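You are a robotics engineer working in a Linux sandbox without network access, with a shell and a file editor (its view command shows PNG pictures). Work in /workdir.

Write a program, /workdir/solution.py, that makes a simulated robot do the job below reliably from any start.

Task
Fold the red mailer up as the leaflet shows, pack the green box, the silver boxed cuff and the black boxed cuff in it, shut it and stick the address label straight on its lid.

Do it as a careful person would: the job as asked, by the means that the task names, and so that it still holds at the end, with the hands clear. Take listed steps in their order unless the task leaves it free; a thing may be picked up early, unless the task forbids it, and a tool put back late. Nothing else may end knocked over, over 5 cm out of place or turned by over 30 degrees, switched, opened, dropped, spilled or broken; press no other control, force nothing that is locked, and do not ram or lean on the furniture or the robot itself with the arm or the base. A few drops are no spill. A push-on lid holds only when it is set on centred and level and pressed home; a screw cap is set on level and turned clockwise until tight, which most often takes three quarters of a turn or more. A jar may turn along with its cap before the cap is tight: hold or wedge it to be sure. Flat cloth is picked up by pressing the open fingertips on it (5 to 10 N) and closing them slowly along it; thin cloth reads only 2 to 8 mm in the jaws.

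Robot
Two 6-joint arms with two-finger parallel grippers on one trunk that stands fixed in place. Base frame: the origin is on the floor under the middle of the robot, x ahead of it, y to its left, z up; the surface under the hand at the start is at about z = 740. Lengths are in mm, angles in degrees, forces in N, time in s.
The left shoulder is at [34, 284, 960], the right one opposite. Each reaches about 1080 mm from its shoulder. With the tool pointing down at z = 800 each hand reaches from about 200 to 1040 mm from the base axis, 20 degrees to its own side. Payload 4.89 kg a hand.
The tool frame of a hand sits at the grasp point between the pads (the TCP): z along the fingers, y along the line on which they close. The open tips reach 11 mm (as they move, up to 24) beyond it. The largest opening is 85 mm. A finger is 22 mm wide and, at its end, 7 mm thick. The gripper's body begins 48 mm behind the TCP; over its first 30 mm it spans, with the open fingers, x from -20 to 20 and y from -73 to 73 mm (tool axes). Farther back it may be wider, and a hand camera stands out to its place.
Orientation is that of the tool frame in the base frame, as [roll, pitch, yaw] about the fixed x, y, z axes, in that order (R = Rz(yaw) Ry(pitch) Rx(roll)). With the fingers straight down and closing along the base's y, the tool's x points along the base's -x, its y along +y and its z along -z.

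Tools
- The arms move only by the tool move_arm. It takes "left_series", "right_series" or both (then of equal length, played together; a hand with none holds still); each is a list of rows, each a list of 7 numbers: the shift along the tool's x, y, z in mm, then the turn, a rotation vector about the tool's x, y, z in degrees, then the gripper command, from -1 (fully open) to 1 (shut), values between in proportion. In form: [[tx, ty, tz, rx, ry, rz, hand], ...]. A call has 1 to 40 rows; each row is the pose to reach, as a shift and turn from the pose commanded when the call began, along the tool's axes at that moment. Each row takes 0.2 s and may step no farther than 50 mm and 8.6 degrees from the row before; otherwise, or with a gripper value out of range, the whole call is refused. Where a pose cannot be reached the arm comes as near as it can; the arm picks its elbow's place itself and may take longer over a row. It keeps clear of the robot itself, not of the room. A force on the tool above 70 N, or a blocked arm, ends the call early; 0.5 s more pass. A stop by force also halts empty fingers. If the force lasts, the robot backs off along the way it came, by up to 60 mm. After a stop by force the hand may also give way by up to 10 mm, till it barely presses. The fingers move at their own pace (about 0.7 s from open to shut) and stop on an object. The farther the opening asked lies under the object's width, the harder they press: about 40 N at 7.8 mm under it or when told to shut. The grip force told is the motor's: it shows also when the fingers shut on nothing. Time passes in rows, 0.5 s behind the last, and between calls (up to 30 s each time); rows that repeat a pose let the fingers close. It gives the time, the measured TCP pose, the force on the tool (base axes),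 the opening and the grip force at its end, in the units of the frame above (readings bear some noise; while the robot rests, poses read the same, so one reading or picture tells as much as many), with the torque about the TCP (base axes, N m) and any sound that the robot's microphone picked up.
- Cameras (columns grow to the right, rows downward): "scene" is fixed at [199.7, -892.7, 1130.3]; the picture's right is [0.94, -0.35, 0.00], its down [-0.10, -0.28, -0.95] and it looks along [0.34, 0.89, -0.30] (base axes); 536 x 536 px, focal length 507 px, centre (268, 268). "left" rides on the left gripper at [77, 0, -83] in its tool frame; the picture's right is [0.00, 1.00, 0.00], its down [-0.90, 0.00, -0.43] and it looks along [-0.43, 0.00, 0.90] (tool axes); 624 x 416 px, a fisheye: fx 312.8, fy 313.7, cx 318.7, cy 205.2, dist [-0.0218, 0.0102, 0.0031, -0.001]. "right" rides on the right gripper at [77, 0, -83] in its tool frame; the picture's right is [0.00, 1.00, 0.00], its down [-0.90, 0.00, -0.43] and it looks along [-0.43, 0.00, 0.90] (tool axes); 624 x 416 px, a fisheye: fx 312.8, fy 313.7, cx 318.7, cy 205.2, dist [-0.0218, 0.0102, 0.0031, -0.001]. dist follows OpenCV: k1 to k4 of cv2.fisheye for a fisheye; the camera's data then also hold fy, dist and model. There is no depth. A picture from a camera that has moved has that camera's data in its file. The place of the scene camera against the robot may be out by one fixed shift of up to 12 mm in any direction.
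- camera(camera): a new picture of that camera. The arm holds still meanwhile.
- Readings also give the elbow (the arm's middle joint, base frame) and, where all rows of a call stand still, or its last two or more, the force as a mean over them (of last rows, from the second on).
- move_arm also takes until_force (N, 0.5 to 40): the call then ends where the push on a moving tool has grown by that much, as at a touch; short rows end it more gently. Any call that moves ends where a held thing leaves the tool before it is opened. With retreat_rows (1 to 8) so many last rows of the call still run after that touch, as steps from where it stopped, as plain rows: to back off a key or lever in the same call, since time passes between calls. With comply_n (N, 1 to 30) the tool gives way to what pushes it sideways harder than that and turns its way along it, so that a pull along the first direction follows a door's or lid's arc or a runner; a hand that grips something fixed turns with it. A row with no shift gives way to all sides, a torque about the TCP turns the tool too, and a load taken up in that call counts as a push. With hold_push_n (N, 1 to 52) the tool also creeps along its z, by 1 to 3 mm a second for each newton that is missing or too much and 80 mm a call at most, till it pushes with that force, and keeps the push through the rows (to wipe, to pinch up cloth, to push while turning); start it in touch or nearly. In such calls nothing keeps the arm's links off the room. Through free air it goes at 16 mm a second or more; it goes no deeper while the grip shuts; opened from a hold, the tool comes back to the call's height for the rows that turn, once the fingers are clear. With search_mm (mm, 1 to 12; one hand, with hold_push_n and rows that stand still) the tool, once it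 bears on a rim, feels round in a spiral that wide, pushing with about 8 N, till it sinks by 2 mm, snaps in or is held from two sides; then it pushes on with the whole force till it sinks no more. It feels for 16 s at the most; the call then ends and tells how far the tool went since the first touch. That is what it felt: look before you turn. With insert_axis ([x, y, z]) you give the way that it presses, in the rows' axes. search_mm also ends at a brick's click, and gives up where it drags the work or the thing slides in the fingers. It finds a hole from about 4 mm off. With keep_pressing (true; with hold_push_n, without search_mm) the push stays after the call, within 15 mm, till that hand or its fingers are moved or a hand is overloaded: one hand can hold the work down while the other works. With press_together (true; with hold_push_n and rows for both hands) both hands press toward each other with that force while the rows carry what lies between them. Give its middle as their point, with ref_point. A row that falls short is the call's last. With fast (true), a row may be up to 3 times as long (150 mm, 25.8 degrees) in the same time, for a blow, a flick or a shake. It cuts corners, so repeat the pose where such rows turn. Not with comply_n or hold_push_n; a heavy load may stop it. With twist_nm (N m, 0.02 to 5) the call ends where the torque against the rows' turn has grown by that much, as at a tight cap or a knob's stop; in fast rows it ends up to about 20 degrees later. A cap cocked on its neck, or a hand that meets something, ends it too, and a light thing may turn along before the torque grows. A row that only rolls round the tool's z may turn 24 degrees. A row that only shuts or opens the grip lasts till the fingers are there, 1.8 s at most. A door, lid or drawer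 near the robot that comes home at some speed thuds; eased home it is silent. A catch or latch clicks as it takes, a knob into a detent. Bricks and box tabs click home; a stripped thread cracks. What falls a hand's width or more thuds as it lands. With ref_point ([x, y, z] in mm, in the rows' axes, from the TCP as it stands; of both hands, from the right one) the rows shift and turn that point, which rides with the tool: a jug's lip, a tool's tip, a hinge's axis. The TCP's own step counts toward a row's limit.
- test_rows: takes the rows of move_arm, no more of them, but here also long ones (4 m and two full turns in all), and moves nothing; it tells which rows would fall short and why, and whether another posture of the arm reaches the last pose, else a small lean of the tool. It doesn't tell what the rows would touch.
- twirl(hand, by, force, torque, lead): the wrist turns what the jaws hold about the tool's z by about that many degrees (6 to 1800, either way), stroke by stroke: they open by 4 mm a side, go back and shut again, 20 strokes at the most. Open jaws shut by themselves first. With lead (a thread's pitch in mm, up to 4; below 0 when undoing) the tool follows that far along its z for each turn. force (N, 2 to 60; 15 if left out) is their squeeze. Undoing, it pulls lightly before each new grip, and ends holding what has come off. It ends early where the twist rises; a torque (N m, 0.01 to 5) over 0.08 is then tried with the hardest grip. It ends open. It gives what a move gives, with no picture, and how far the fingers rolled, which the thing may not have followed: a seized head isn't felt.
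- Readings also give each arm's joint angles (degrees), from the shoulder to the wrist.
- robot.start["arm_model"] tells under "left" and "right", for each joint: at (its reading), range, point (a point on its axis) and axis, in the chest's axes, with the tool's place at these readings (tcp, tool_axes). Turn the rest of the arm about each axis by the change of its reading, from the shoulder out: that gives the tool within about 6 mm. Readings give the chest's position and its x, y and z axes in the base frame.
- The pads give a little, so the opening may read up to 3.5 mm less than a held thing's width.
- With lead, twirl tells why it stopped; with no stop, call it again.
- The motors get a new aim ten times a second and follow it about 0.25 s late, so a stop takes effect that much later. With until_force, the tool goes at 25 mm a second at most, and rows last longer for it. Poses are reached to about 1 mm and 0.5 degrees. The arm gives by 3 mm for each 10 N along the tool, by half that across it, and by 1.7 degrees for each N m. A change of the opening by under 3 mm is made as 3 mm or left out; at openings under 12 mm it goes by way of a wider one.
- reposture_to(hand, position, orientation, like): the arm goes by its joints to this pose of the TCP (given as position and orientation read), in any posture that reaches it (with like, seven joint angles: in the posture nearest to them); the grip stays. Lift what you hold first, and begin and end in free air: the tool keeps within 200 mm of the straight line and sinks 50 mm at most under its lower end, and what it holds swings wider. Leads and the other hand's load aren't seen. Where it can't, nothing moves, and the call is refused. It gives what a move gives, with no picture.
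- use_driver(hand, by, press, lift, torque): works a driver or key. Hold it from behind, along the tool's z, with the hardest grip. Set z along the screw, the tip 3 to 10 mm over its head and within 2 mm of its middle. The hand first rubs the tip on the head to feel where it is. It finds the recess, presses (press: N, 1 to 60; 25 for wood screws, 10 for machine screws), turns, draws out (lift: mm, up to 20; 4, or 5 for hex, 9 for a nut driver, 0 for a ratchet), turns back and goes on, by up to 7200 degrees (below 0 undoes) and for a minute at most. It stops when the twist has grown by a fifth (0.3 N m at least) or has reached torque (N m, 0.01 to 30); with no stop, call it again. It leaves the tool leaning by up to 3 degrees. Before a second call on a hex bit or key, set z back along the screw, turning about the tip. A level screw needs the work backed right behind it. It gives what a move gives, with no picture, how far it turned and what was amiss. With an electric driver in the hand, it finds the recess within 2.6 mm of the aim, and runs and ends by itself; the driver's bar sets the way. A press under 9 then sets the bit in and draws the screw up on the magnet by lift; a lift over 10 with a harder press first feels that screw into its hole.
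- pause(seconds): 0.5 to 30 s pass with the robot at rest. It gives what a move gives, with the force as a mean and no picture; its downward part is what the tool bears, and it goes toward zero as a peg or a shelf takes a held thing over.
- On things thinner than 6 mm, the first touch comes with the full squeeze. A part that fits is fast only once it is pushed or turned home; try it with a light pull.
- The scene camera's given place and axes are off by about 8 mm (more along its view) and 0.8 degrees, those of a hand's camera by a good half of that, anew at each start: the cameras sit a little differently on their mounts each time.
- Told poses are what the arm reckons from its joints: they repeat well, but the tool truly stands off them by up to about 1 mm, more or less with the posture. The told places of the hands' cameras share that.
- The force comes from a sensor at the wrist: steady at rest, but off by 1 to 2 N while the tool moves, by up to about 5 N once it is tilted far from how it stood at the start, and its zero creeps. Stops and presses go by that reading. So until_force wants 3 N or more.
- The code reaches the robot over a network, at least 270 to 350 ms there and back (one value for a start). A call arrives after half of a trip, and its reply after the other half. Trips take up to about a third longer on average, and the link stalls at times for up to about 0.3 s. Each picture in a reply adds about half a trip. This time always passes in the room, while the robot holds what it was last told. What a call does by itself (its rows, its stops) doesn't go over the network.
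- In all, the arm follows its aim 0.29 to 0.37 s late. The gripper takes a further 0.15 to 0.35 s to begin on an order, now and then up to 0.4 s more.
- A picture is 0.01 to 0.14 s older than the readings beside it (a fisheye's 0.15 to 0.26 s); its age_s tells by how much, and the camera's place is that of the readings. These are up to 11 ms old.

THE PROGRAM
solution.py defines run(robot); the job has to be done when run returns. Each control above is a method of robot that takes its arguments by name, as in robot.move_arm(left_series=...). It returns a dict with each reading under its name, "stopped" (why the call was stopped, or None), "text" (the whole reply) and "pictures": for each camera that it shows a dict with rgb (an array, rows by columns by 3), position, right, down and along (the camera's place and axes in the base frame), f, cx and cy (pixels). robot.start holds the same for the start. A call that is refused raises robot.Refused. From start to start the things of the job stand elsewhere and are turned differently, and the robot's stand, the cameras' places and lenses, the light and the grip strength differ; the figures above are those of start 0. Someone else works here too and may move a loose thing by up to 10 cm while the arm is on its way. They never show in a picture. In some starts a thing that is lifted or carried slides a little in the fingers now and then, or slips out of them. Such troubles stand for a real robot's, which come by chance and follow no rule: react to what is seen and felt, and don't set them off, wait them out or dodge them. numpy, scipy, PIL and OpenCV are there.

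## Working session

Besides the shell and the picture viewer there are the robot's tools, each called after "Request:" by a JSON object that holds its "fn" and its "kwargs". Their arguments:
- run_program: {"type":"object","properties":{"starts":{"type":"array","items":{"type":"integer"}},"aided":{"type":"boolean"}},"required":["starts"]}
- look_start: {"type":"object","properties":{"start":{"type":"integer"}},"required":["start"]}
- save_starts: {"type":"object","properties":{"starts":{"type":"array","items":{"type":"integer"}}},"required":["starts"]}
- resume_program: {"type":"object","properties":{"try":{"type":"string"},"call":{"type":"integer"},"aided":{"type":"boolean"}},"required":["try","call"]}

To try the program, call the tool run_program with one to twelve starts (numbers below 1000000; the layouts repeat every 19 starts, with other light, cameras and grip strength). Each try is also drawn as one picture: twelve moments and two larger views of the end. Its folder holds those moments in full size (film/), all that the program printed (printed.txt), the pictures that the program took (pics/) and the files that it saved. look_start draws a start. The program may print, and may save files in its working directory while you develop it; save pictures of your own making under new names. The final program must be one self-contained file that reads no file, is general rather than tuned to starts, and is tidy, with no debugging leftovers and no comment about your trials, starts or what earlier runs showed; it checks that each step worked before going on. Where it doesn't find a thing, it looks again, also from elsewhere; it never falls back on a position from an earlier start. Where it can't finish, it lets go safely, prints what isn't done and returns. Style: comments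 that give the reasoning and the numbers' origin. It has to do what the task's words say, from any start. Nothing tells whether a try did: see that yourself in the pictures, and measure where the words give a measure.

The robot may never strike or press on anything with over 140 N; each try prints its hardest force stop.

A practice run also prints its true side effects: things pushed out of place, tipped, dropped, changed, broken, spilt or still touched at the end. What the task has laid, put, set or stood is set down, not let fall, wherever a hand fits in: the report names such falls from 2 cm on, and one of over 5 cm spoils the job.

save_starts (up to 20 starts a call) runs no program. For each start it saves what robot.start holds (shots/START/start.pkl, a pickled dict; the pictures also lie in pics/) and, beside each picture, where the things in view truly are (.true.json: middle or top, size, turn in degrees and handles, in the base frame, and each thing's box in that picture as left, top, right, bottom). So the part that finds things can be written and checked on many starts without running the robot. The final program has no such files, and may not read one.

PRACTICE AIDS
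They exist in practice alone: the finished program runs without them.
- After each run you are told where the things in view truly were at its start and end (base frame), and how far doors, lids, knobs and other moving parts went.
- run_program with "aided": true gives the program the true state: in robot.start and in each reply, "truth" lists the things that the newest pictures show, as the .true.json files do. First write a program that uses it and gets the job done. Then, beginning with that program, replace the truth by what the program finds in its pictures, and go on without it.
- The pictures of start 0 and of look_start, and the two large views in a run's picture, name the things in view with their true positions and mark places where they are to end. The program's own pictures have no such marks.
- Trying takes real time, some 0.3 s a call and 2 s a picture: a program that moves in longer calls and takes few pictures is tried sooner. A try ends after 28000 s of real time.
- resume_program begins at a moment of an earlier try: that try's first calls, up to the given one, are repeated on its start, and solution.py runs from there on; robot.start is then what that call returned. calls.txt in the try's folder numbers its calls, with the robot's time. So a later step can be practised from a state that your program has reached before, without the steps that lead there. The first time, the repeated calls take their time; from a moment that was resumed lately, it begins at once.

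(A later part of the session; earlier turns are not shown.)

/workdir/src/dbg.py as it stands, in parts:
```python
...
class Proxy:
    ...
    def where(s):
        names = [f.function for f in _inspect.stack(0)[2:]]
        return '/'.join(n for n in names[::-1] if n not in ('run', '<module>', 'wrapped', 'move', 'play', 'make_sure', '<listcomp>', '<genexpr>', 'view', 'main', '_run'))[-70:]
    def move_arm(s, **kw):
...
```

```bash
cd /workdir && grep -v "^  t=" runs/072_start9/log.txt | cut -c1-260
```

```text
== survey  t=0.0 call=0
LOOK t=19.8 place=[383.8 -25.8  -5.3] err=[-0.2  1.2 89.7] tilt=0 agree=0.82 seen:  | true: 
== clear_table  t=19.8 call=15
FIND t=23.6 boxed cuff [ 570.  -384.2   15. ] shine=0.96 -> boxed cuff err=[252.   -4.2] -14.0
FIND t=33.8 boxed cuff [ 317.3 -378.7   29. ] shine=0.54 -> boxed cuff err=[-0.7  1.3] 0.0
== bring boxed cuff t=38.3 call=27
FIND t=41.8 boxed cuff [ 571.2 -384.2   14. ] shine=0.93 -> boxed cuff err=[253.2  -4.2] -15.0
FIND t=45.3 boxed cuff [ 570.4 -384.5   14. ] shine=0.90 -> boxed cuff err=[252.4  -4.5] -15.0
FIND t=62.2 boxed cuff [ 680.2 -628.2   -2. ] shine=0.87 -> boxed cuff err=[ 362.2 -248.2] -31.0
== bring boxed cuff t=62.2 call=42
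FIND t=68.2 boxed cuff [ 317.6 -378.7   30. ] shine=0.53 -> boxed cuff err=[-0.4  1.3] 1.0
   test run_module_as_main/_run_code/clear_table/bring/grasp/plan_grip/reaches right hand would fall short: row 3 (row 3: the arm would meet the robot's body; short by 8.0 mm and 0.0 degrees; no clear posture reaches the last pose from her
   test run_module_as_main/_run_code/clear_table/bring/grasp/plan_grip/reaches right hand would fall short: row 3 (row 3: the arm would meet the robot's body; short by 8.0 mm and 0.0 degrees; no clear posture reaches the last pose from her
FIND t=72.9 boxed cuff [ 316.9 -378.8   29. ] shine=0.72 -> boxed cuff err=[-1.1  1.2] 0.0
FIND t=89.9 boxed cuff [ 540.  -627.6    0. ] shine=0.56 -> boxed cuff err=[0.  2.4] 0.0
== fold_tray  t=89.9 call=60
LOOK t=95.6 place=[383.6 -26.3  -5.3] err=[-0.4  0.7 89.7] tilt=0 agree=0.83 seen:  | true: 
== raise_back  t=95.6 call=65
LOOK t=101.0 place=[384.2 -26.1  -5.3] err=[ 0.2  0.9 89.7] tilt=0 agree=0.88 seen:  | true: 
LOOK t=107.9 place=[384.1 -26.3  -5.3] err=[ 0.1  0.7 89.7] tilt=0 agree=0.82 seen:  | true: 
LOOK t=131.7 place=[384.5 -25.5  -5.3] err=[ 0.5  2.5 89.7] tilt=0 agree=0.64 seen:  | true: rlw=18
LOOK t=141.9 place=[387.9 -25.7  -4.5] err=[-0.1  1.3 89.5] tilt=0 agree=0.83 seen:  | true: rlw=79
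LOOK t=145.8 place=[ 384.2 -166.3   -2.2] err=[ 0.2  1.7 89.8] tilt=0 agree=0.89 seen:  | true: rlw=79
LOOK t=149.8 place=[ 384.4 -166.4   -2.2] err=[ 0.4  1.6 89.8] tilt=0 agree=0.84 seen:  | true: rlw=79
LOOK t=156.8 place=[ 383.9 -168.5   -1.6] err=[ 0.9  2.5 90.4] tilt=0 agree=0.72 seen:  | true: rlw=79
LOOK t=180.1 place=[ 384.2 -168.3   -1.3] err=[ 0.2  1.7 89.7] tilt=0 agree=0.89 seen: b=81 l=-27 rw=5 | true: lbe=-39 rbe=-39 rlw=3
== push_back  t=180.1 call=124
LOOK t=188.0 place=[ 384.3 -168.2   -1.3] err=[ 0.3  1.8 89.7] tilt=0 agree=0.83 seen:  | true: bw=82 fw=1 lbe=-39 l=-29 rbe=-39 rlw=3
LOOK t=198.8 place=[ 499.7 -168.9   -0.1] err=[-0.3  1.1 89.9] tilt=0 agree=0.86 seen:  | true: bw=82 fw=1 lbe=-31 l=-29 rbe=-31 rlw=3
== raise_front  t=198.8 call=136
LOOK t=204.3 place=[ 499.6 -168.9   -0.1] err=[-0.4  1.1 89.9] tilt=0 agree=0.85 seen:  | true: bw=81 lbe=-31 l=-28 rbe=-31 rlw=3
LOOK t=211.4 place=[ 499.7 -168.9   -0. ] err=[-0.3  1.1 90. ] tilt=0 agree=0.83 seen:  | true: bw=81 lbe=-31 l=-28 rbe=-31 rlw=3
LOOK t=237.4 place=[ 499.6 -169.5   -0.1] err=[-0.4  0.5 89.9] tilt=0 agree=0.66 seen:  | true: bw=81 lbe=-31 lfe=18 l=-28 rbe=-31 rlw=3
!! raise_front(): stopped in row 35 (right hand): the force on the tool passed its limit at 70 N (the readings are from after the stop); the commanded pose is now the measured one
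LOOK t=274.6 place=[ 520.2 -168.6   -6. ] err=[-0.8  1.4 90. ] tilt=0 agree=0.89 seen: f=58 | true: bw=81 lbe=-31 lfe=-1 l=-28 rbe=-32 rlw=3
== raise_front  t=274.6 call=180
LOOK t=279.6 place=[ 520.5 -168.9   -6. ] err=[-0.5  1.1 90. ] tilt=0 agree=0.86 seen:  | true: bw=81 fw=57 lbe=-31 lfe=-1 l=-28 rbe=-32 rlw=3
LOOK t=286.6 place=[ 520.3 -168.5   -6. ] err=[-0.7  1.5 90. ] tilt=0 agree=0.79 seen:  | true: bw=81 fw=57 lbe=-31 lfe=-1 l=-28 rbe=-32 rlw=3
LOOK t=312.6 place=[ 520.9 -168.6   -6. ] err=[-0.1  1.4 90. ] tilt=0 agree=0.94 seen: f=91 | true: bw=81 fw=57 lbe=-31 lfe=-40 l=-28 rbe=-32 rfe=-40 rlw=3
== fold_ears 1 t=312.6 call=200
LOOK t=319.6 place=[ 520.5 -168.3   -6.1] err=[-0.5  1.7 89.9] tilt=0 agree=0.83 seen:  | true: bw=81 fw=91 lbe=-31 lfe=-40 l=-28 rbe=-32 rfe=-40 rlw=3
LOOK t=335.9 place=[ 500.5 -170.2   -0.3] err=[-0.5  1.8 89.7] tilt=0 agree=0.93 seen:  | true: bw=81 fw=91 lbe=-31 lfe=-40 l=-28 rbe=-32 rfe=-40 rlw=3
LOOK t=342.0 place=[ 500.3 -170.5   -0.4] err=[-0.7  1.5 89.6] tilt=0 agree=0.81 seen:  | true: bw=81 fw=90 lbe=-31 lfe=-40 l=-28 rbe=-32 rfe=-40 rlw=3
LOOK t=349.0 place=[ 500.5 -170.    -0.2] err=[-0.5  2.  89.8] tilt=0 agree=0.85 seen:  | true: bw=81 fw=90 lbe=-31 lfe=-40 l=-28 rbe=-32 rfe=-40 rlw=3
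LOOK t=381.8 place=[ 500.6 -170.6   -0.3] err=[-0.4  1.4 89.7] tilt=0 agree=0.93 seen: f=83 b=80 l=-27 lbe=89 lfe=87 | true: bw=81 fw=90 lbe=88 lfe=86 l=-28 rbe=-32 rfe=-40 rlw=3
== fold_ears -1 t=381.8 call=237
LOOK t=395.1 place=[ 500.9 -170.9   -0.3] err=[-0.1  1.1 89.7] tilt=0 agree=0.85 seen:  | true: bw=81 fw=83 lbe=88 lfe=86 l=-28 rbe=-32 rfe=-40 rlw=3
LOOK t=402.0 place=[ 501.1 -170.9   -0.3] err=[ 0.1  1.1 89.7] tilt=0 agree=0.84 seen:  | true: bw=81 fw=83 lbe=88 lfe=86 l=-28 rbe=-32 rfe=-40 rlw=3
LOOK t=435.0 place=[ 501.3 -170.8   -0.3] err=[ 0.3  1.2 89.7] tilt=0 agree=0.94 seen: f=82 b=67 l=-27 rbe=83 rfe=86 | true: bw=81 fw=83 lbe=88 lfe=86 l=-28 rbe=83 rfe=86 rlw=3
== straighten_walls  t=435.0 call=260
LOOK t=447.4 place=[ 501.2 -170.9   -0.4] err=[ 0.2  1.1 89.6] tilt=0 agree=0.89 seen:  | true: bw=68 fw=81 lbe=88 lfe=86 l=-28 rbe=83 rfe=86 rlw=3
LOOK t=454.4 place=[ 501.3 -170.9   -0.4] err=[ 0.3  1.1 89.6] tilt=0 agree=0.85 seen:  | true: bw=68 fw=81 lbe=88 lfe=86 l=-28 rbe=83 rfe=86 rlw=3
LOOK t=476.3 place=[ 502.5 -170.7    0.3] err=[-0.5  1.3 90.3] tilt=0 agree=0.95 seen: f=92 b=82 l=-16 | true: bw=68 fw=81 lbe=88 lfe=86 l=-28 rbe=83 rfe=86 rlw=3
== straighten_walls  t=476.3 call=280
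LOOK t=487.3 place=[ 502.6 -170.8    0.3] err=[-0.4  1.2 90.3] tilt=0 agree=0.89 seen:  | true: bw=83 fw=92 lbe=88 lfe=86 l=-17 rbe=83 rfe=86 rlw=3
LOOK t=494.2 place=[ 502.7 -170.7    0.3] err=[-0.3  1.3 90.3] tilt=0 agree=0.84 seen:  | true: bw=83 fw=92 lbe=88 lfe=86 l=-17 rbe=83 rfe=86 rlw=3
LOOK t=516.4 place=[ 503.8 -170.9    0.9] err=[-0.2  1.1 89.9] tilt=0 agree=0.96 seen: f=92 b=82 l=-15 | true: bw=83 fw=92 lbe=88 lfe=86 l=-17 rbe=83 rfe=86 rlw=3
== fold_side -1 t=516.4 call=300
LOOK t=526.3 place=[ 503.8 -170.6    0.8] err=[-0.2  1.4 89.8] tilt=0 agree=0.90 seen:  | true: bw=83 fw=92 lbe=88 lfe=86 l=-16 rbe=83 rfe=86 rlw=3 tf=1
LOOK t=533.3 place=[ 503.9 -170.9    0.9] err=[-0.1  1.1 89.9] tilt=0 agree=0.84 seen:  | true: bw=83 fw=92 lbe=88 lfe=86 l=-16 rbe=83 rfe=86 rlw=3 tf=1
== latch -1 t=569.2 call=331
LOOK t=589.3 place=[ 504.3 -171.3    1. ] err=[ 0.3  1.7 90. ] tilt=0 agree=0.93 seen: ro=89 | true: bw=83 fw=92 lbe=88 lfe=86 l=-17 rbe=90 rfe=90 riw=92 rlw=3 row=90 rwt=87 tf=1
== fold_side 1 t=589.3 call=343
LOOK t=596.2 place=[ 503.5 -172.2    0.8] err=[-0.5  0.8 89.8] tilt=0 agree=0.85 seen:  | true: bw=88 fw=88 lbe=88 lfe=86 l=-17 rbe=90 rfe=90 riw=92 rlw=3 row=90 rwt=87 tf=1
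LOOK t=603.1 place=[ 503.7 -172.2    0.9] err=[-0.3  0.8 89.9] tilt=0 agree=0.86 seen:  | true: bw=88 fw=88 lbe=88 lfe=86 l=-17 rbe=90 rfe=90 riw=92 rlw=3 row=90 rwt=87 tf=1
== latch 1 t=638.8 call=374
!! latch(1,): the tabs do not click
!! fold_side(1,): the tabs do not click
LOOK t=675.4 place=[ 505.3 -168.6    0.9] err=[ 0.3  1.4 89.9] tilt=0 agree=0.92 seen: lo=90 | true: bw=88 fw=88 lbe=88 lfe=90 liw=108 low=90 lwt=69 l=-17 rbe=90 rfe=90 riw=92 rlw=3 row=90 rwt=87 tf=1
== fold_side 1 t=675.4 call=396
LOOK t=682.7 place=[ 505.  -169.     0.7] err=[-0.   1.  89.7] tilt=0 agree=0.86 seen:  | true: bw=88 fw=88 lbe=88 lfe=90 liw=108 low=90 lwt=69 l=-18 rbe=90 rfe=90 riw=92 rlw=3 row=90 rwt=87 tf=1
LOOK t=689.6 place=[ 505.1 -169.4    0.9] err=[ 0.1  0.6 89.9] tilt=0 agree=0.84 seen:  | true: bw=88 fw=88 lbe=88 lfe=90 liw=108 low=90 lwt=69 l=-18 rbe=90 rfe=90 riw=92 rlw=3 row=90 rwt=87 tf=1
== latch 1 t=696.9 call=408
LOOK t=717.0 place=[ 505.5 -168.5    1. ] err=[ 0.5  1.5 90. ] tilt=0 agree=0.92 seen: lo=90 | true: bw=88 fw=88 lbe=88 lfe=90 liw=85 low=90 lwt=95 l=-18 rbe=90 rfe=90 riw=92 rlw=3 row=90 rwt=87 tf=1
== pack  t=717.0 call=420
FIND t=730.2 green box [305.6 325.1  20.3] shine=1.05 -> green box err=[1.6 2.1] -0.7
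== put_in green box 12 0 t=730.2 call=430
== bring green box t=730.2 call=430
FIND t=733.5 green box [305.2 324.9  20.8] shine=0.65 -> green box err=[1.2 1.9] -0.2
   test run_module_as_main/_run_code/pack/put_in/bring/grasp/plan_grip/reaches left hand would fall short: row 3 (row 3: the arm would meet the robot's body; short by 39.0 mm and 0.0 degrees; no clear posture reaches the last pose from her
   test run_module_as_main/_run_code/pack/put_in/bring/grasp/plan_grip/reaches left hand would fall short: row 3 (row 3: the arm would meet the robot's body; short by 39.0 mm and 0.0 degrees; no clear posture reaches the last pose from her
   test run_module_as_main/_run_code/pack/put_in/bring/grasp/plan_grip/reaches left hand would fall short: row 3 (row 3: the arm would meet the robot's body; short by 33.0 mm and 0.0 degrees; no clear posture reaches the last pose from her
   test run_module_as_main/_run_code/pack/put_in/bring/grasp/plan_grip/reaches left hand would fall short: row 3 (row 3: the arm would meet the robot's body; short by 33.0 mm and 0.0 degrees; no clear posture reaches the last pose from her
FIND t=738.0 green box [362.  318.5  20.5] shine=0.69 -> green box err=[-4.   2.5] 0.5
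FIND t=741.8 green box [366.1 318.   20.2] shine=0.54 -> green box err=[0.1 2. ] 0.2
FIND t=744.7 green box [365.7 318.2  20. ] shine=0.65 -> green box err=[-0.3  2.2] 0.0
LOOK t=756.1 place=[ 505.4 -167.8    1. ] err=[ 0.4  2.2 90. ] tilt=0 agree=0.70 seen:  | true: bw=89 fw=89 lbe=90 lfe=90 liw=85 low=90 lwt=95 l=-18 rbe=90 rfe=90 riw=92 rlw=3 row=90 rwt=87 tf=1
FIND t=777.7 green box [ 516.7 -165.7    0.1] shine=0.68 -> green box err=[0.7 1.3] -0.9
LOOK t=777.7 place=[ 505.2 -168.3    1. ] err=[ 0.2  1.7 90. ] tilt=0 agree=0.91 seen:  | true: bw=89 fw=89 lbe=90 lfe=90 liw=85 low=90 lwt=95 l=-18 rbe=90 rfe=90 riw=92 rlw=3 row=90 rwt=87 tf=1
== put_in silver boxed cuff 11 54 t=782.1 call=471
== bring silver boxed cuff t=782.1 call=471
FIND t=785.4 silver boxed cuff [ 680.2 -628.5   -1. ] shine=0.91 -> boxed cuff err=[140.2   1.5] -1.0
FIND t=788.7 silver boxed cuff [ 679.9 -628.9    0. ] shine=0.89 -> boxed cuff err=[139.9   1.1] 0.0
LOOK t=800.9 place=[ 505.4 -168.3    0.9] err=[ 0.4  1.7 89.9] tilt=0 agree=0.87 seen:  | true: bw=89 fw=89 lbe=90 lfe=90 liw=85 low=90 lwt=95 l=-18 rbe=90 rfe=90 riw=92 rlw=3 row=90 rwt=87 tf=1
FIND t=815.0 silver boxed cuff [ 517.3 -111.4    2. ] shine=0.92 -> green box err=[ 1.3 55.6] 1.0
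LOOK t=815.0 place=[ 505.2 -168.3    1. ] err=[ 0.2  1.7 90. ] tilt=0 agree=0.87 seen:  | true: bw=89 fw=89 lbe=90 lfe=90 liw=85 low=90 lwt=95 l=-18 rbe=90 rfe=90 riw=92 rlw=3 row=90 rwt=87 tf=1
== put_in black boxed cuff 11 -54 t=821.2 call=495
== bring black boxed cuff t=821.2 call=495
FIND t=823.8 black boxed cuff [ 539.8 -627.3   -1. ] shine=0.57 -> boxed cuff err=[-0.2  2.7] -1.0
FIND t=827.1 black boxed cuff [ 538.6 -627.8    0. ] shine=0.58 -> boxed cuff err=[-1.4  2.2] 0.0
LOOK t=838.6 place=[ 505.3 -167.9    0.9] err=[ 0.3  2.1 89.9] tilt=0 agree=0.86 seen:  | true: bw=89 fw=89 lbe=90 lfe=90 liw=85 low=90 lwt=95 l=-18 rbe=90 rfe=90 riw=92 rlw=3 row=90 rwt=87 tf=1
FIND t=851.7 black boxed cuff [ 520.5 -219.9    0. ] shine=0.64 -> boxed cuff err=[0.5 2.1] -1.0
LOOK t=851.7 place=[ 505.1 -168.2    1. ] err=[ 0.1  1.8 90. ] tilt=0 agree=0.78 seen:  | true: bw=89 fw=89 lbe=90 lfe=90 liw=85 low=90 lwt=95 l=-18 rbe=90 rfe=90 riw=92 rlw=3 row=90 rwt=87 tf=1
== shut  t=857.6 call=519
LOOK t=859.5 place=[ 505.5 -168.2    1. ] err=[ 0.5  1.8 90. ] tilt=0 agree=0.91 seen: l=-16 | true: bw=89 fw=89 lbe=90 lfe=90 liw=85 low=90 lwt=95 l=-18 rbe=90 rfe=90 riw=92 rlw=3 row=90 rwt=87 tf=1
== fold_wing 1 t=859.5 call=523
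LOOK t=866.5 place=[ 505.2 -169.     0.9] err=[ 0.2  1.  89.9] tilt=0 agree=0.88 seen:  | true: bw=89 fw=89 lbe=90 lfe=90 liw=85 low=90 lwt=95 l=-18 rbe=90 rfe=90 riw=92 rlw=3 row=90 rwt=87 tf=1
LOOK t=882.6 place=[519.9 -71.7  -0.3] err=[-0.1  1.3 89.7] tilt=0 agree=0.91 seen:  | true: bw=89 fw=89 lbe=90 lfe=90 liw=85 low=90 lwt=94 l=-20 rbe=90 rfe=90 riw=93 rlw=3 row=90 rwt=86 tf=1
LOOK t=889.1 place=[519.6 -72.2  -0.6] err=[-0.4  0.8 89.4] tilt=0 agree=0.72 seen:  | true: bw=90 fw=90 lbe=90 lfe=90 liw=85 low=90 lwt=94 l=-20 rbe=90 rfe=90 riw=93 rlw=3 row=90 rwt=86 tf=1
LOOK t=900.5 place=[519.2 -71.5  -0.3] err=[ 0.2  0.5 89.7] tilt=0 agree=0.82 seen:  | true: bw=91 fw=90 lbe=90 lfe=90 liw=85 low=90 lwt=94 l=-2 rbe=90 rfe=90 riw=93 rlw=3 row=90 rwt=86 tf=2
LOOK t=924.5 place=[519.4 -71.5  -0.3] err=[ 0.4  1.5 89.7] tilt=0 agree=0.93 seen: l=-13 lw=91 | true: bw=91 fw=90 lbe=90 lfe=90 liw=85 llw=91 low=90 lwt=94 l=-13 rbe=90 rfe=90 riw=93 rlw=3 row=90 rwt=86 tf=1
== fold_wing -1 t=924.5 call=561
LOOK t=934.4 place=[519.7 -71.1  -0.4] err=[ 0.7  1.9 89.6] tilt=0 agree=0.91 seen:  | true: bw=91 fw=90 lbe=90 lfe=90 liw=85 llw=91 low=90 lwt=94 l=-13 rbe=90 rfe=90 riw=93 rlw=3 row=90 rwt=86 tf=1
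LOOK t=944.8 place=[519.4 -71.2  -0.1] err=[ 0.4  1.8 89.9] tilt=0 agree=0.88 seen:  | true: bw=91 fw=90 lbe=90 lfe=90 liw=85 llw=91 low=90 lwt=94 l=-2 rbe=90 rfe=90 riw=93 rlw=3 row=90 rwt=86 tf=2
LOOK t=968.3 place=[519.6 -70.1   0.1] err=[ 0.6  0.9 90.1] tilt=0 agree=0.92 seen: l=-13 rw=89 | true: bw=91 fw=90 lbe=90 lfe=90 liw=85 llw=91 low=90 lwt=94 l=-12 rbe=90 rfe=90 riw=93 rlw=89 row=90 rwt=86 tf=1
== fold_tuck  t=968.3 call=585
LOOK t=974.5 place=[519.8 -70.5   0.1] err=[ 0.8  0.5 90.1] tilt=0 agree=0.90 seen:  | true: bw=91 fw=90 lbe=90 lfe=90 liw=85 llw=91 low=90 lwt=94 l=-12 rbe=90 rfe=90 riw=93 rlw=89 row=90 rwt=86 tf=1
LOOK t=986.2 place=[519.7 -70.2   0.1] err=[-0.3  0.8 90.1] tilt=0 agree=0.90 seen:  | true: bw=91 fw=90 lbe=90 lfe=90 liw=85 llw=91 low=90 lwt=94 l=-12 rbe=90 rfe=90 riw=86 rlw=89 row=90 rwt=94 tf=1
LOOK t=1013.5 place=[517.8 -75.    0.9] err=[-0.2  1.  89.9] tilt=0 agree=0.92 seen: l=-14 t=56 | true: bw=91 fw=90 lbe=90 lfe=90 liw=86 llw=91 low=90 lwt=94 l=-14 rbe=90 rfe=90 riw=86 rlw=89 row=90 rwt=93 tf=57
== shut_lid  t=1013.5 call=610
LOOK t=1025.1 place=[517.5 -74.6   0.8] err=[-0.5  1.4 89.8] tilt=0 agree=0.93 seen:  | true: bw=91 fw=90 lbe=90 lfe=90 liw=86 llw=91 low=90 lwt=94 l=-14 rbe=90 rfe=90 riw=86 rlw=89 row=90 rwt=93 tf=57
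LOOK t=1045.2 place=[505.  -75.    1.2] err=[ 0.   1.  90.2] tilt=0 agree=0.89 seen: l=99 | true: bw=91 fw=89 lbe=90 lfe=90 liw=86 llw=90 low=90 lwt=94 l=91 rbe=90 rfe=90 riw=86 rlw=89 row=90 rwt=93 tf=89
== shut_lid  t=1045.2 call=628
LOOK t=1049.9 place=[505.  -75.3   1.1] err=[ 0.   0.7 90.1] tilt=0 agree=0.91 seen: l=92 | true: bw=91 fw=89 lbe=90 lfe=90 liw=86 llw=90 low=90 lwt=94 l=91 rbe=90 rfe=90 riw=86 rlw=89 row=90 rwt=93 tf=89
== label  t=1049.9 call=632
== peel  t=1054.7 call=633
LABEL t=1056.8 find_label [547.4 262.1  17.3] true [('address label', [547.0, 261.0, 815.0], -72.0)]
LABEL t=1058.8 find_label [547.7 262.1  17.3] true [('address label', [547.0, 261.0, 815.0], -72.0)]
== stick  t=1083.2 call=647
LOOK t=1086.5 place=[504.2 -75.1   1.2] err=[-0.8  0.9 90.2] tilt=0 agree=0.72 seen:  | true: bw=91 fw=89 lbe=90 lfe=90 liw=86 llw=90 low=90 lwt=94 l=91 rbe=90 rfe=90 riw=86 rlw=89 row=90 rwt=93 tf=89
LABEL t=1097.4 label_on_lid [503.9 -97.    0.3] true [('address label', [505.0, -99.0, 836.0], -88.0)]
LABEL t=1099.2 label_on_lid [504.1 -99.4   1.7] true [('address label', [505.0, -101.0, 836.0], -87.0)]
LABEL t=1100.8 label_on_lid [505.4 -98.3   1.2] true [('address label', [506.0, -100.0, 836.0], -88.0)]
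LOOK t=1185.1 place=[504.8 -75.8   1.2] err=[-0.2  0.2 90.2] tilt=0 agree=0.93 seen: l=100 | true: bw=91 fw=89 lbe=90 lfe=90 liw=86 llw=90 low=90 lwt=94 l=92 rbe=90 rfe=90 riw=86 rlw=89 row=90 rwt=93 tf=88
LABEL t=1185.1 label_on_lid [ 505.4 -100.9    2.5] true [('address label', [506.0, -101.0, 820.0], -88.0)]
```

View /workdir/runs/072_start9/film.png

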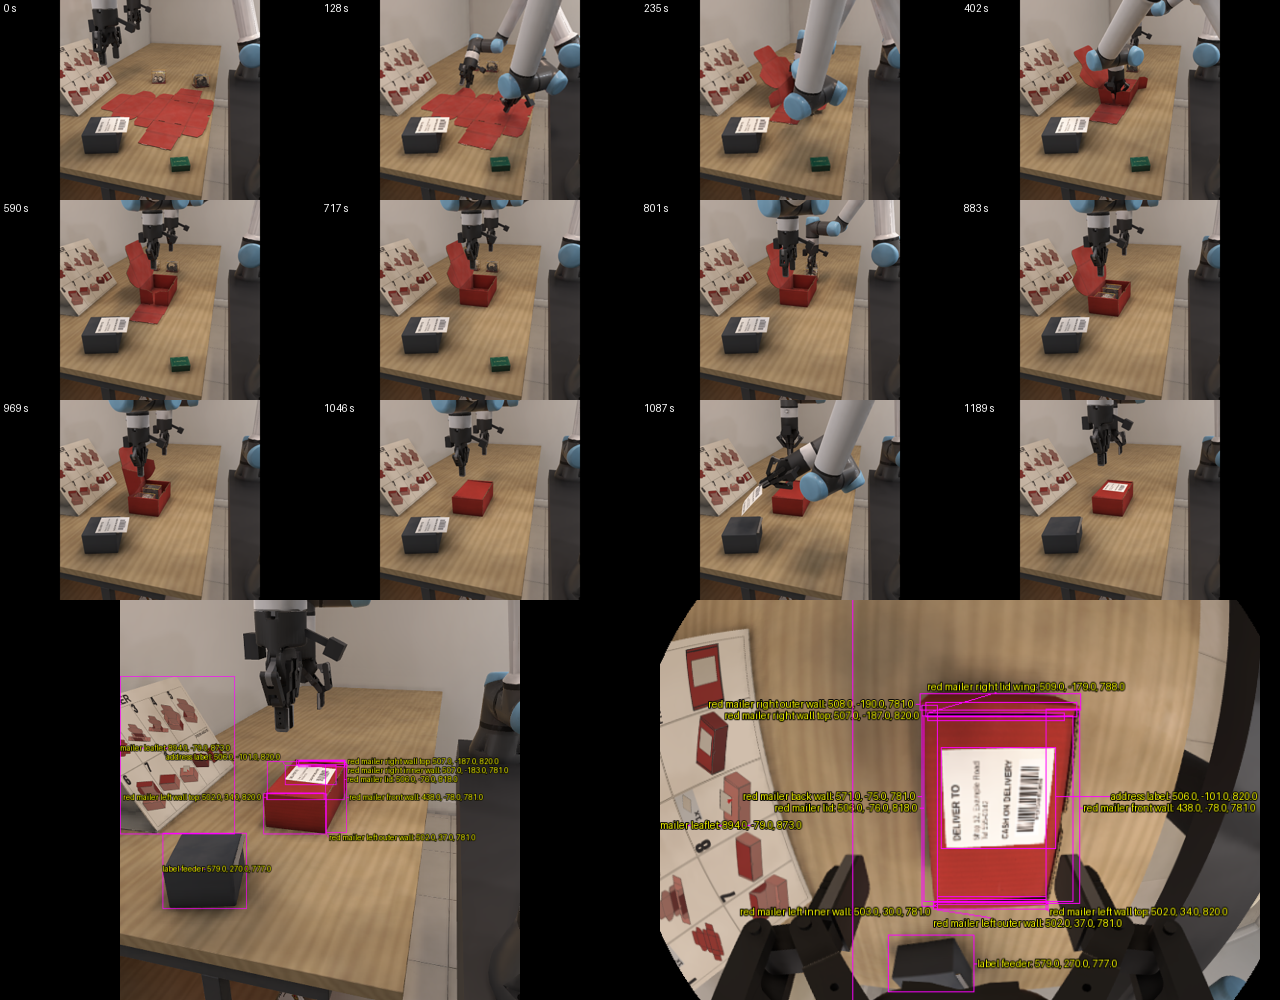

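```bash
cd /workdir && sed -i "s/if n not in ('run', /if n not in ('_run_module_as_main', '_run_code', 'run', /" src/dbg.py; c() { sed -e 's#_*run_module_as_main/##; s#_run_code/##; s#fold_tray/##' | cut -c1-200; }; awk '/== raise_front  t=198/,/== raise_front  t=274/' runs/072_start9/log.txt | c; echo; awk '/== latch 1 t=638/,/== pack/' runs/072_start9/log.txt | c;  echo; grep -B22 -A6 '!! fold_side' runs/072_start0/log.txt | c
```

```text
== raise_front  t=198.8 call=136
  t=203.2 raise_front l n=9 p=[400.8 -28.6 903.7] F=[ 0.2  0.2 -1.2] gap=78.1    
  t=203.2 raise_front r n=9 p=[ 393.2 -203.2  893.4] F=[-0.4 -0.6 -0.4] gap=0.0    
  t=204.3 raise_front/hold r n=1 p=[ 394.4 -193.1  884.2] F=[-0.2 -0.2 -0.5] gap=0.0    
LOOK t=204.3 place=[ 499.6 -168.9   -0.1] err=[-0.4  1.1 89.9] tilt=0 agree=0.85 seen:  | true: bw=81 lbe=-31 l=-28 rbe=-31 rlw=3
  t=207.5 raise_front/hold r n=3 p=[ 394.7 -192.9  779.2] F=[-0.3  0.2 -0.5] gap=0.0    
  t=209.3 raise_front/hold r n=1 p=[ 394.  -192.7  766.9] F=[-0.4 -0.1  1.3] gap=0.0 {'until_force': 5} stopped in row 1 (right hand): the force on the tool changed  
  t=211.4 raise_front/hold/press r n=6 p=[ 393.9 -192.7  765.9] F=[-4.3 -0.6 20.2] gap=0.0 {'hold_push_n': 20, 'keep_pressing': True}   
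LOOK t=211.4 place=[ 499.7 -168.9   -0. ] err=[-0.3  1.1 90. ] tilt=0 agree=0.83 seen:  | true: bw=81 lbe=-31 l=-28 rbe=-31 rlw=3
  t=214.1 raise_front/lift_edge l n=1 p=[400.3 -26.5 876.1] F=[-0.2 -0.6 -0.1] gap=78.1    
  t=215.7 raise_front/lift_edge l n=3 p=[399.8 -26.3 764.7] F=[-0.2  0.   0.7] gap=78.1    
  t=217.3 raise_front/lift_edge l n=1 p=[399.7 -26.1 756. ] F=[-0.4 -0.5  1.2] gap=78.1 {'until_force': 3} stopped in row 1 (left hand): the force on the tool changed   
  t=218.6 raise_front/lift_edge l n=2 p=[399.9 -32.6 756.5] F=[-0.2 -0.4  0.6] gap=78.1    
  t=219.7 raise_front/lift_edge l n=1 p=[400.  -33.7 756.4] F=[ 0.1 -0.1 -0.2] gap=78.1    
  t=220.8 raise_front/lift_edge l n=1 p=[399.9 -34.4 756.7] F=[ 0.3 -0.1 -0.4] gap=78.1    
  t=221.9 raise_front/lift_edge l n=1 p=[400.1 -35.8 756.5] F=[ 0.  -0.2  0.2] gap=78.1    
  t=223.0 raise_front/lift_edge l n=1 p=[400.1 -36.5 756.5] F=[0.  1.2 0. ] gap=78.1    
  t=224.1 raise_front/lift_edge l n=1 p=[400.2 -36.8 756.1] F=[-0.5  3.4 -0.2] gap=78.8    
  t=225.3 raise_front/lift_edge l n=1 p=[400.2 -37.2 756. ] F=[ 1.4  6.4 -0.4] gap=79.2    
  t=226.8 raise_front/lift_edge l n=3 p=[400.6 -55.5 799. ] F=[0.1 5.3 3.2] gap=79.6    
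  t=229.1 raise_front/lift_edge l n=7 p=[400.1 -14.8 782.3] F=[-0.8  0.6  3.3] gap=78.1    
  t=230.4 raise_front/rise r n=2 p=[ 394.  -192.7  799.7] F=[ 0.  -0.2 -1.2] gap=0.0    
  t=232.2 raise_front/hold r n=4 p=[ 532.6 -217.1  823.5] F=[-0.4  0.4 -0.5] gap=0.0    
  t=233.6 raise_front/hold r n=2 p=[ 532.  -217.1  780.4] F=[-0.6  0.4 -0.3] gap=0.0    
  t=235.3 raise_front/hold r n=1 p=[ 532.4 -217.1  768.1] F=[-0.4 -0.3  0. ] gap=0.0 {'until_force': 5} stopped in row 1 (right hand): the force on the tool changed  
  t=237.4 raise_front/hold/press r n=6 p=[ 532.4 -217.1  767.1] F=[-7.6 -1.9 34.8] gap=0.0 {'hold_push_n': 35, 'keep_pressing': True}   
LOOK t=237.4 place=[ 499.6 -169.5   -0.1] err=[-0.4  0.5 89.9] tilt=0 agree=0.66 seen:  | true: bw=81 lbe=-31 lfe=18 l=-28 rbe=-31 rlw=3
  t=243.9 raise_front l n=11 p=[381.9 -51.5 779.6] F=[-1.5  1.2  1.8] gap=15.6    
  t=245.6 raise_front/pinch l n=2 p=[382.4 -52.8 779.5] F=[ 0.4 -3.6  1.7] gap=3.3    
  t=252.7 raise_front l n=31 p=[412.4 -19.9 787.9] F=[3.2 0.6 2.3] gap=3.3    
  t=255.1 raise_front l n=4 p=[388.9  33.  828. ] F=[-1.3  0.9  4.2] gap=50.4    
  t=263.3 raise_front l n=35 p=[ 443.5 -106.9  810.1] F=[-3.7  0.7  3.4] gap=0.0  stopped in row 35 (right hand): the force on the tool passed  
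!! raise_front(): stopped in row 35 (right hand): the force on the tool passed its limit at 70 N (the readings are from after the stop); the commanded pose is now the measured one
  t=266.0 withdraw l n=5 p=[402.8 -98.2 856.2] F=[-1.4  0.   1.3] gap=0.0    
  t=267.5 withdraw/rise l n=3 p=[403.  -98.7 960.6] F=[-1.1 -0.2  0.9] gap=0.0    
  t=269.4 withdraw r n=5 p=[ 524.6 -224.   838.9] F=[-0.5  0.1 -1.2] gap=0.0    
  t=271.1 withdraw/rise r n=4 p=[ 523.9 -223.9  960. ] F=[-0.1 -0.1 -1.5] gap=0.0    
  t=274.6 inspect/hover l n=13 p=[479.5   5.2 965.4] F=[ 0.  -1.2 -0.6] gap=0.0    
  t=274.6 inspect/hover r n=13 p=[ 479.  -344.1  964.3] F=[ 0.4  0.8 -0.8] gap=0.0    
LOOK t=274.6 place=[ 520.2 -168.6   -6. ] err=[-0.8  1.4 90. ] tilt=0 agree=0.89 seen: f=58 | true: bw=81 lbe=-31 lfe=-1 l=-28 rbe=-32 rlw=3
== raise_front  t=274.6 call=180

== latch 1 t=638.8 call=374
  t=640.6 fold_side/latch l n=1 p=[503.  -64.3 791.8] F=[ -0.9 -10.1  10.1] gap=36.7    
  t=642.2 fold_side/latch l n=1 p=[503.9 -65.9 783.3] F=[ 0.5 -4.8 -1.8] gap=34.8 {'until_force': 6} stopped in row 1 (left hand): the force on the tool changed   
  t=645.1 fold_side/latch l n=10 p=[504.4 -60.5 785.6] F=[  1.2 -17.3   5.4] gap=37.6 {'hold_push_n': 8}   
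  t=647.6 fold_side/latch/press l n=8 p=[504.8 -60.3 773.1] F=[-5.4 -8.8 43.4] gap=38.7 {'hold_push_n': 45}   
  t=649.1 fold_side/latch l n=5 p=[504.8 -57.7 775.1] F=[-0.3 -2.1  0.9] gap=34.3 {'hold_push_n': 8} stopped in row 4 (left hand): the held thing left the tool;   
  t=650.6 fold_side/latch l n=3 p=[504.8 -57.2 774.6] F=[-4.5 -7.9 10.1] gap=36.3 {'hold_push_n': 8}   
  t=653.2 fold_side/latch/press l n=8 p=[505.1 -57.6 774.1] F=[-11.2  -1.9  44.1] gap=35.6 {'hold_push_n': 45}   
  t=654.6 fold_side/latch l n=5 p=[505.2 -55.8 775.4] F=[0.4 0.8 0.9] gap=34.1 {'hold_push_n': 8} stopped in row 4 (left hand): the held thing left the tool;   
  t=656.3 fold_side/latch l n=4 p=[505.5 -55.2 774.9] F=[-5.4 -5.  11.5] gap=36.7 {'hold_push_n': 8}   
  t=658.8 fold_side/latch/press l n=8 p=[505.9 -55.3 774.1] F=[-12.4   1.2  45.5] gap=37.2 {'hold_push_n': 45}   
  t=660.8 fold_side/latch l n=3 p=[504.7 -58.2 775.7] F=[-0.8 -1.3  1.4] gap=34.1  stopped in row 3 (left hand): the held thing left the tool;   
  t=661.9 fold_side/latch l n=1 p=[505.9 -55.4 776.9] F=[ 0.2 -0.6 -1.1] gap=34.1    
  t=663.4 fold_side/latch/rise l n=3 p=[506.9 -55.3 870.1] F=[ 0.3 -0.6 -1.1] gap=34.1    
!! latch(1,): the tabs do not click
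!! fold_side(1,): the tabs do not click
  t=664.7 withdraw l n=2 p=[507.4 -55.2 869.7] F=[-0.3 -0.1 -0.5] gap=53.9    
  t=666.4 withdraw l n=4 p=[507.6 -54.2 929.5] F=[ 0.  -0.4 -1.2] gap=53.9    
  t=667.5 withdraw/rise l n=1 p=[507.5 -54.1 959.5] F=[-0.3 -0.2 -1.3] gap=53.9    
  t=669.5 withdraw r n=5 p=[ 504.6 -239.2  825.6] F=[ 0.6  0.2 -2.6] gap=0.0    
  t=671.2 withdraw/rise r n=4 p=[ 505.  -239.2  960.3] F=[ 0.9 -0.2 -1.7] gap=0.0    
  t=675.4 inspect/hover l n=12 p=[482.    3.1 963.1] F=[ 0.6 -0.8 -0.7] gap=0.0    
  t=675.4 inspect/hover r n=12 p=[ 485.9 -347.6  963.8] F=[ 1.1  1.  -1.2] gap=0.0    
LOOK t=675.4 place=[ 505.3 -168.6    0.9] err=[ 0.3  1.4 89.9] tilt=0 agree=0.92 seen: lo=90 | true: bw=88 fw=88 lbe=88 lfe=90 liw=108 low=90 lwt=69 l=-17 rbe=90 rfe=90 riw=92 rlw=3 row=90 rwt=87 tf=1
== fold_side 1 t=675.4 call=396
  t=681.3 fold_side/hold_floor l n=12 p=[482.5  61.4 913.8] F=[ 0.1 -0.4 -0.6] gap=0.0    
  t=681.3 fold_side/hold_floor r n=12 p=[ 502.  -247.2  893.6] F=[ 0.8 -0.2 -1.1] gap=0.0    
  t=682.7 fold_side/hold_floor/hold r n=1 p=[ 506.4 -226.6  884.1] F=[ 0.6  0.1 -1.1] gap=0.0    
LOOK t=682.7 place=[ 505.  -169.     0.7] err=[-0.   1.  89.7] tilt=0 agree=0.86 seen:  | true: bw=88 fw=88 lbe=88 lfe=90 liw=108 low=90 lwt=69 l=-18 rbe=90 rfe=90 riw=92 rlw=3 row=90 rwt=87 tf=1
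  t=685.8 fold_side/hold_floor/hold r n=3 p=[ 506.  -227.1  779.3] F=[ 0.6 -0.1 -1.9] gap=0.0    
  t=687.5 fold_side/hold_floor/hold r n=1 p=[ 506.2 -227.   767.8] F=[ 0.5 -0.2 -0.7] gap=0.0 {'until_force': 5} stopped in row 1 (right hand): the force on the tool changed  
  t=689.6 fold_side/hold_floor/hold/press r n=6 p=[ 506.3 -226.9  767.3] F=[-7.4 -0.7 31.1] gap=0.0 {'hold_push_n': 30, 'keep_pressing': True}   
LOOK t=689.6 place=[ 505.1 -169.4    0.9] err=[ 0.1  0.6 89.9] tilt=0 agree=0.84 seen:  | true: bw=88 fw=88 lbe=88 lfe=90 liw=108 low=90 lwt=69 l=-18 rbe=90 rfe=90 riw=92 rlw=3 row=90 rwt=87 tf=1
  t=696.9 fold_side l n=24 p=[503.2 -65.2 789.3] F=[ 0.1 -0.2 -1. ] gap=60.1    
== latch 1 t=696.9 call=408
  t=698.6 fold_side/latch l n=1 p=[503.6 -57.6 787.9] F=[-0.1 -0.4 -0.9] gap=34.1    
  t=700.4 fold_side/latch l n=1 p=[503.2 -57.  775.8] F=[0.9 0.  0.5] gap=34.1 {'until_force': 6} stopped in row 1 (left hand): the force on the tool changed   
  t=703.3 fold_side/latch l n=10 p=[503.6 -50.8 775.9] F=[ 0.6 -6.6  3.5] gap=36.1 {'hold_push_n': 8}   
  t=705.8 fold_side/latch/press l n=8 p=[503.9 -51.5 773.1] F=[-8.2 -1.8 44.8] gap=34.3 {'hold_push_n': 45}  CLICK 
  t=707.1 fold_side/latch l n=2 p=[502.7 -51.4 773.6] F=[ 2.9 -7.3  4. ] gap=34.1    
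  t=708.8 fold_side/latch/rise l n=3 p=[503.  -51.8 864.8] F=[ 0.4  0.1 -1.2] gap=34.1    
  t=711.0 inspect/hover/rise l n=2 p=[504.  -51.9 940. ] F=[-0.1  0.  -1.1] gap=34.1    
  t=712.9 inspect/hover/rise r n=5 p=[ 505.8 -228.9  939.8] F=[ 0.9  0.1 -2.3] gap=0.0    
  t=717.0 inspect/hover l n=12 p=[483.1   4.8 964.2] F=[ 0.4 -0.2 -1.2] gap=0.0    
  t=717.0 inspect/hover r n=12 p=[ 488.  -344.5  963.3] F=[ 0.7  0.7 -1.6] gap=0.0    
LOOK t=717.0 place=[ 505.5 -168.5    1. ] err=[ 0.5  1.5 90. ] tilt=0 agree=0.92 seen: lo=90 | true: bw=88 fw=88 lbe=88 lfe=90 liw=85 low=90 lwt=95 l=-18 rbe=90 rfe=90 riw=92 rlw=3 row=90 rwt=87 tf=1
== pack  t=717.0 call=420

  t=553.2 fold_side/lift_edge l n=1 p=[501.9  71.8 756.1] F=[0.1 0.  1.3] gap=78.3    
  t=554.4 fold_side/lift_edge l n=1 p=[502.9  70.5 756. ] F=[-0.1  0.5  1.4] gap=78.3    
  t=555.6 fold_side/lift_edge l n=1 p=[502.1  69.8 756.3] F=[-0.5 -0.6  0.5] gap=78.3    
  t=556.8 fold_side/lift_edge l n=1 p=[502.5  68.2 756.1] F=[-0.7 -0.4  0.2] gap=78.3    
  t=558.0 fold_side/lift_edge l n=1 p=[502.7  67.2 756. ] F=[-0.6  0.   1.1] gap=78.3    
  t=559.1 fold_side/lift_edge l n=1 p=[502.9  66.7 756.1] F=[-1.1  1.9 -0.1] gap=78.8    
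  t=560.3 fold_side/lift_edge l n=1 p=[503.   66.4 755.8] F=[-1.4  3.3  0.9] gap=78.8    
  t=561.4 fold_side/lift_edge l n=1 p=[502.9  66.2 755.9] F=[-0.2  6.1 -0.2] gap=79.2    
  t=563.0 fold_side/lift_edge l n=3 p=[502.7  46.3 807.7] F=[1.1 6.7 3.7] gap=79.6    
  t=565.4 fold_side/lift_edge l n=7 p=[502.3  89.7 782.6] F=[ 0.2  1.1 -0.1] gap=78.3    
  t=568.7 fold_side l n=9 p=[501.8 -94.1 880.5] F=[-0.6  3.9  2.1] gap=46.0    
  t=571.3 fold_side l n=8 p=[502.   56.3 909.4] F=[-0.2  2.3  0.1] gap=78.8    
  t=573.7 fold_side l n=7 p=[502.   10.5 838.1] F=[1.  2.3 0.1] gap=65.6    
  t=575.0 fold_side l n=2 p=[502.6 -48.  836.1] F=[0.  4.5 1.5] gap=66.0    
  t=576.8 fold_side l n=1 p=[502.4 -64.2 835.2] F=[-0.1  3.8  1.6] gap=64.0    
  t=580.3 fold_side l n=11 p=[502.7 -68.3 796.6] F=[ 0.6 -2.2  0.4] gap=24.4  stopped in row 11 (left hand): the held thing left the tool;  
  t=581.5 fold_side l n=1 p=[502.7 -68.2 796.6] F=[-1.6 -4.7  5. ] gap=24.4    
== latch 1 t=581.5 call=329
  t=583.3 fold_side/latch l n=1 p=[502.8 -61.9 792.4] F=[-0.4 -9.4  9.1] gap=35.6    
  t=584.8 fold_side/latch l n=1 p=[502.9 -62.6 790. ] F=[-0.6 -1.6 -0.1] gap=34.3 {'until_force': 6} stopped in row 1 (left hand): the force on the tool changed   
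  t=586.9 fold_side/latch l n=10 p=[504.6 -61.4 790. ] F=[-0.8 -0.2  1.2] gap=34.8 {'hold_push_n': 8} stopped in row 7 (right hand): the force on the tool passed   
!! latch(1,): stopped in row 7 (right hand): the force on the tool passed its limit at 70 N (the readings are from after the stop); the commanded pose is now the measured one
!! fold_side(1,): stopped in row 7 (right hand): the force on the tool passed its limit at 70 N (the readings are from after the stop); the commanded pose is now the measured one
  t=588.7 withdraw l n=2 p=[504.5 -62.1 790.1] F=[ 0.  -0.7  1.3] gap=54.8    
  t=590.5 withdraw l n=4 p=[504.4 -67.1 850.1] F=[-0.5 -0.7  0.7] gap=54.3    
  t=592.1 withdraw/rise l n=3 p=[504.1 -66.3 960.2] F=[-1.1 -0.6  0.1] gap=54.8    
  t=594.0 withdraw r n=5 p=[ 502.6 -238.   838. ] F=[0.7 0.2 0. ] gap=0.0    
  t=595.8 withdraw/rise r n=4 p=[ 502.3 -237.7  960. ] F=[ 1.3 -0.6  0.3] gap=0.0    
  t=599.2 inspect/hover l n=12 p=[483.    4.4 963.6] F=[-0.5  0.5  0.1] gap=0.0    
```

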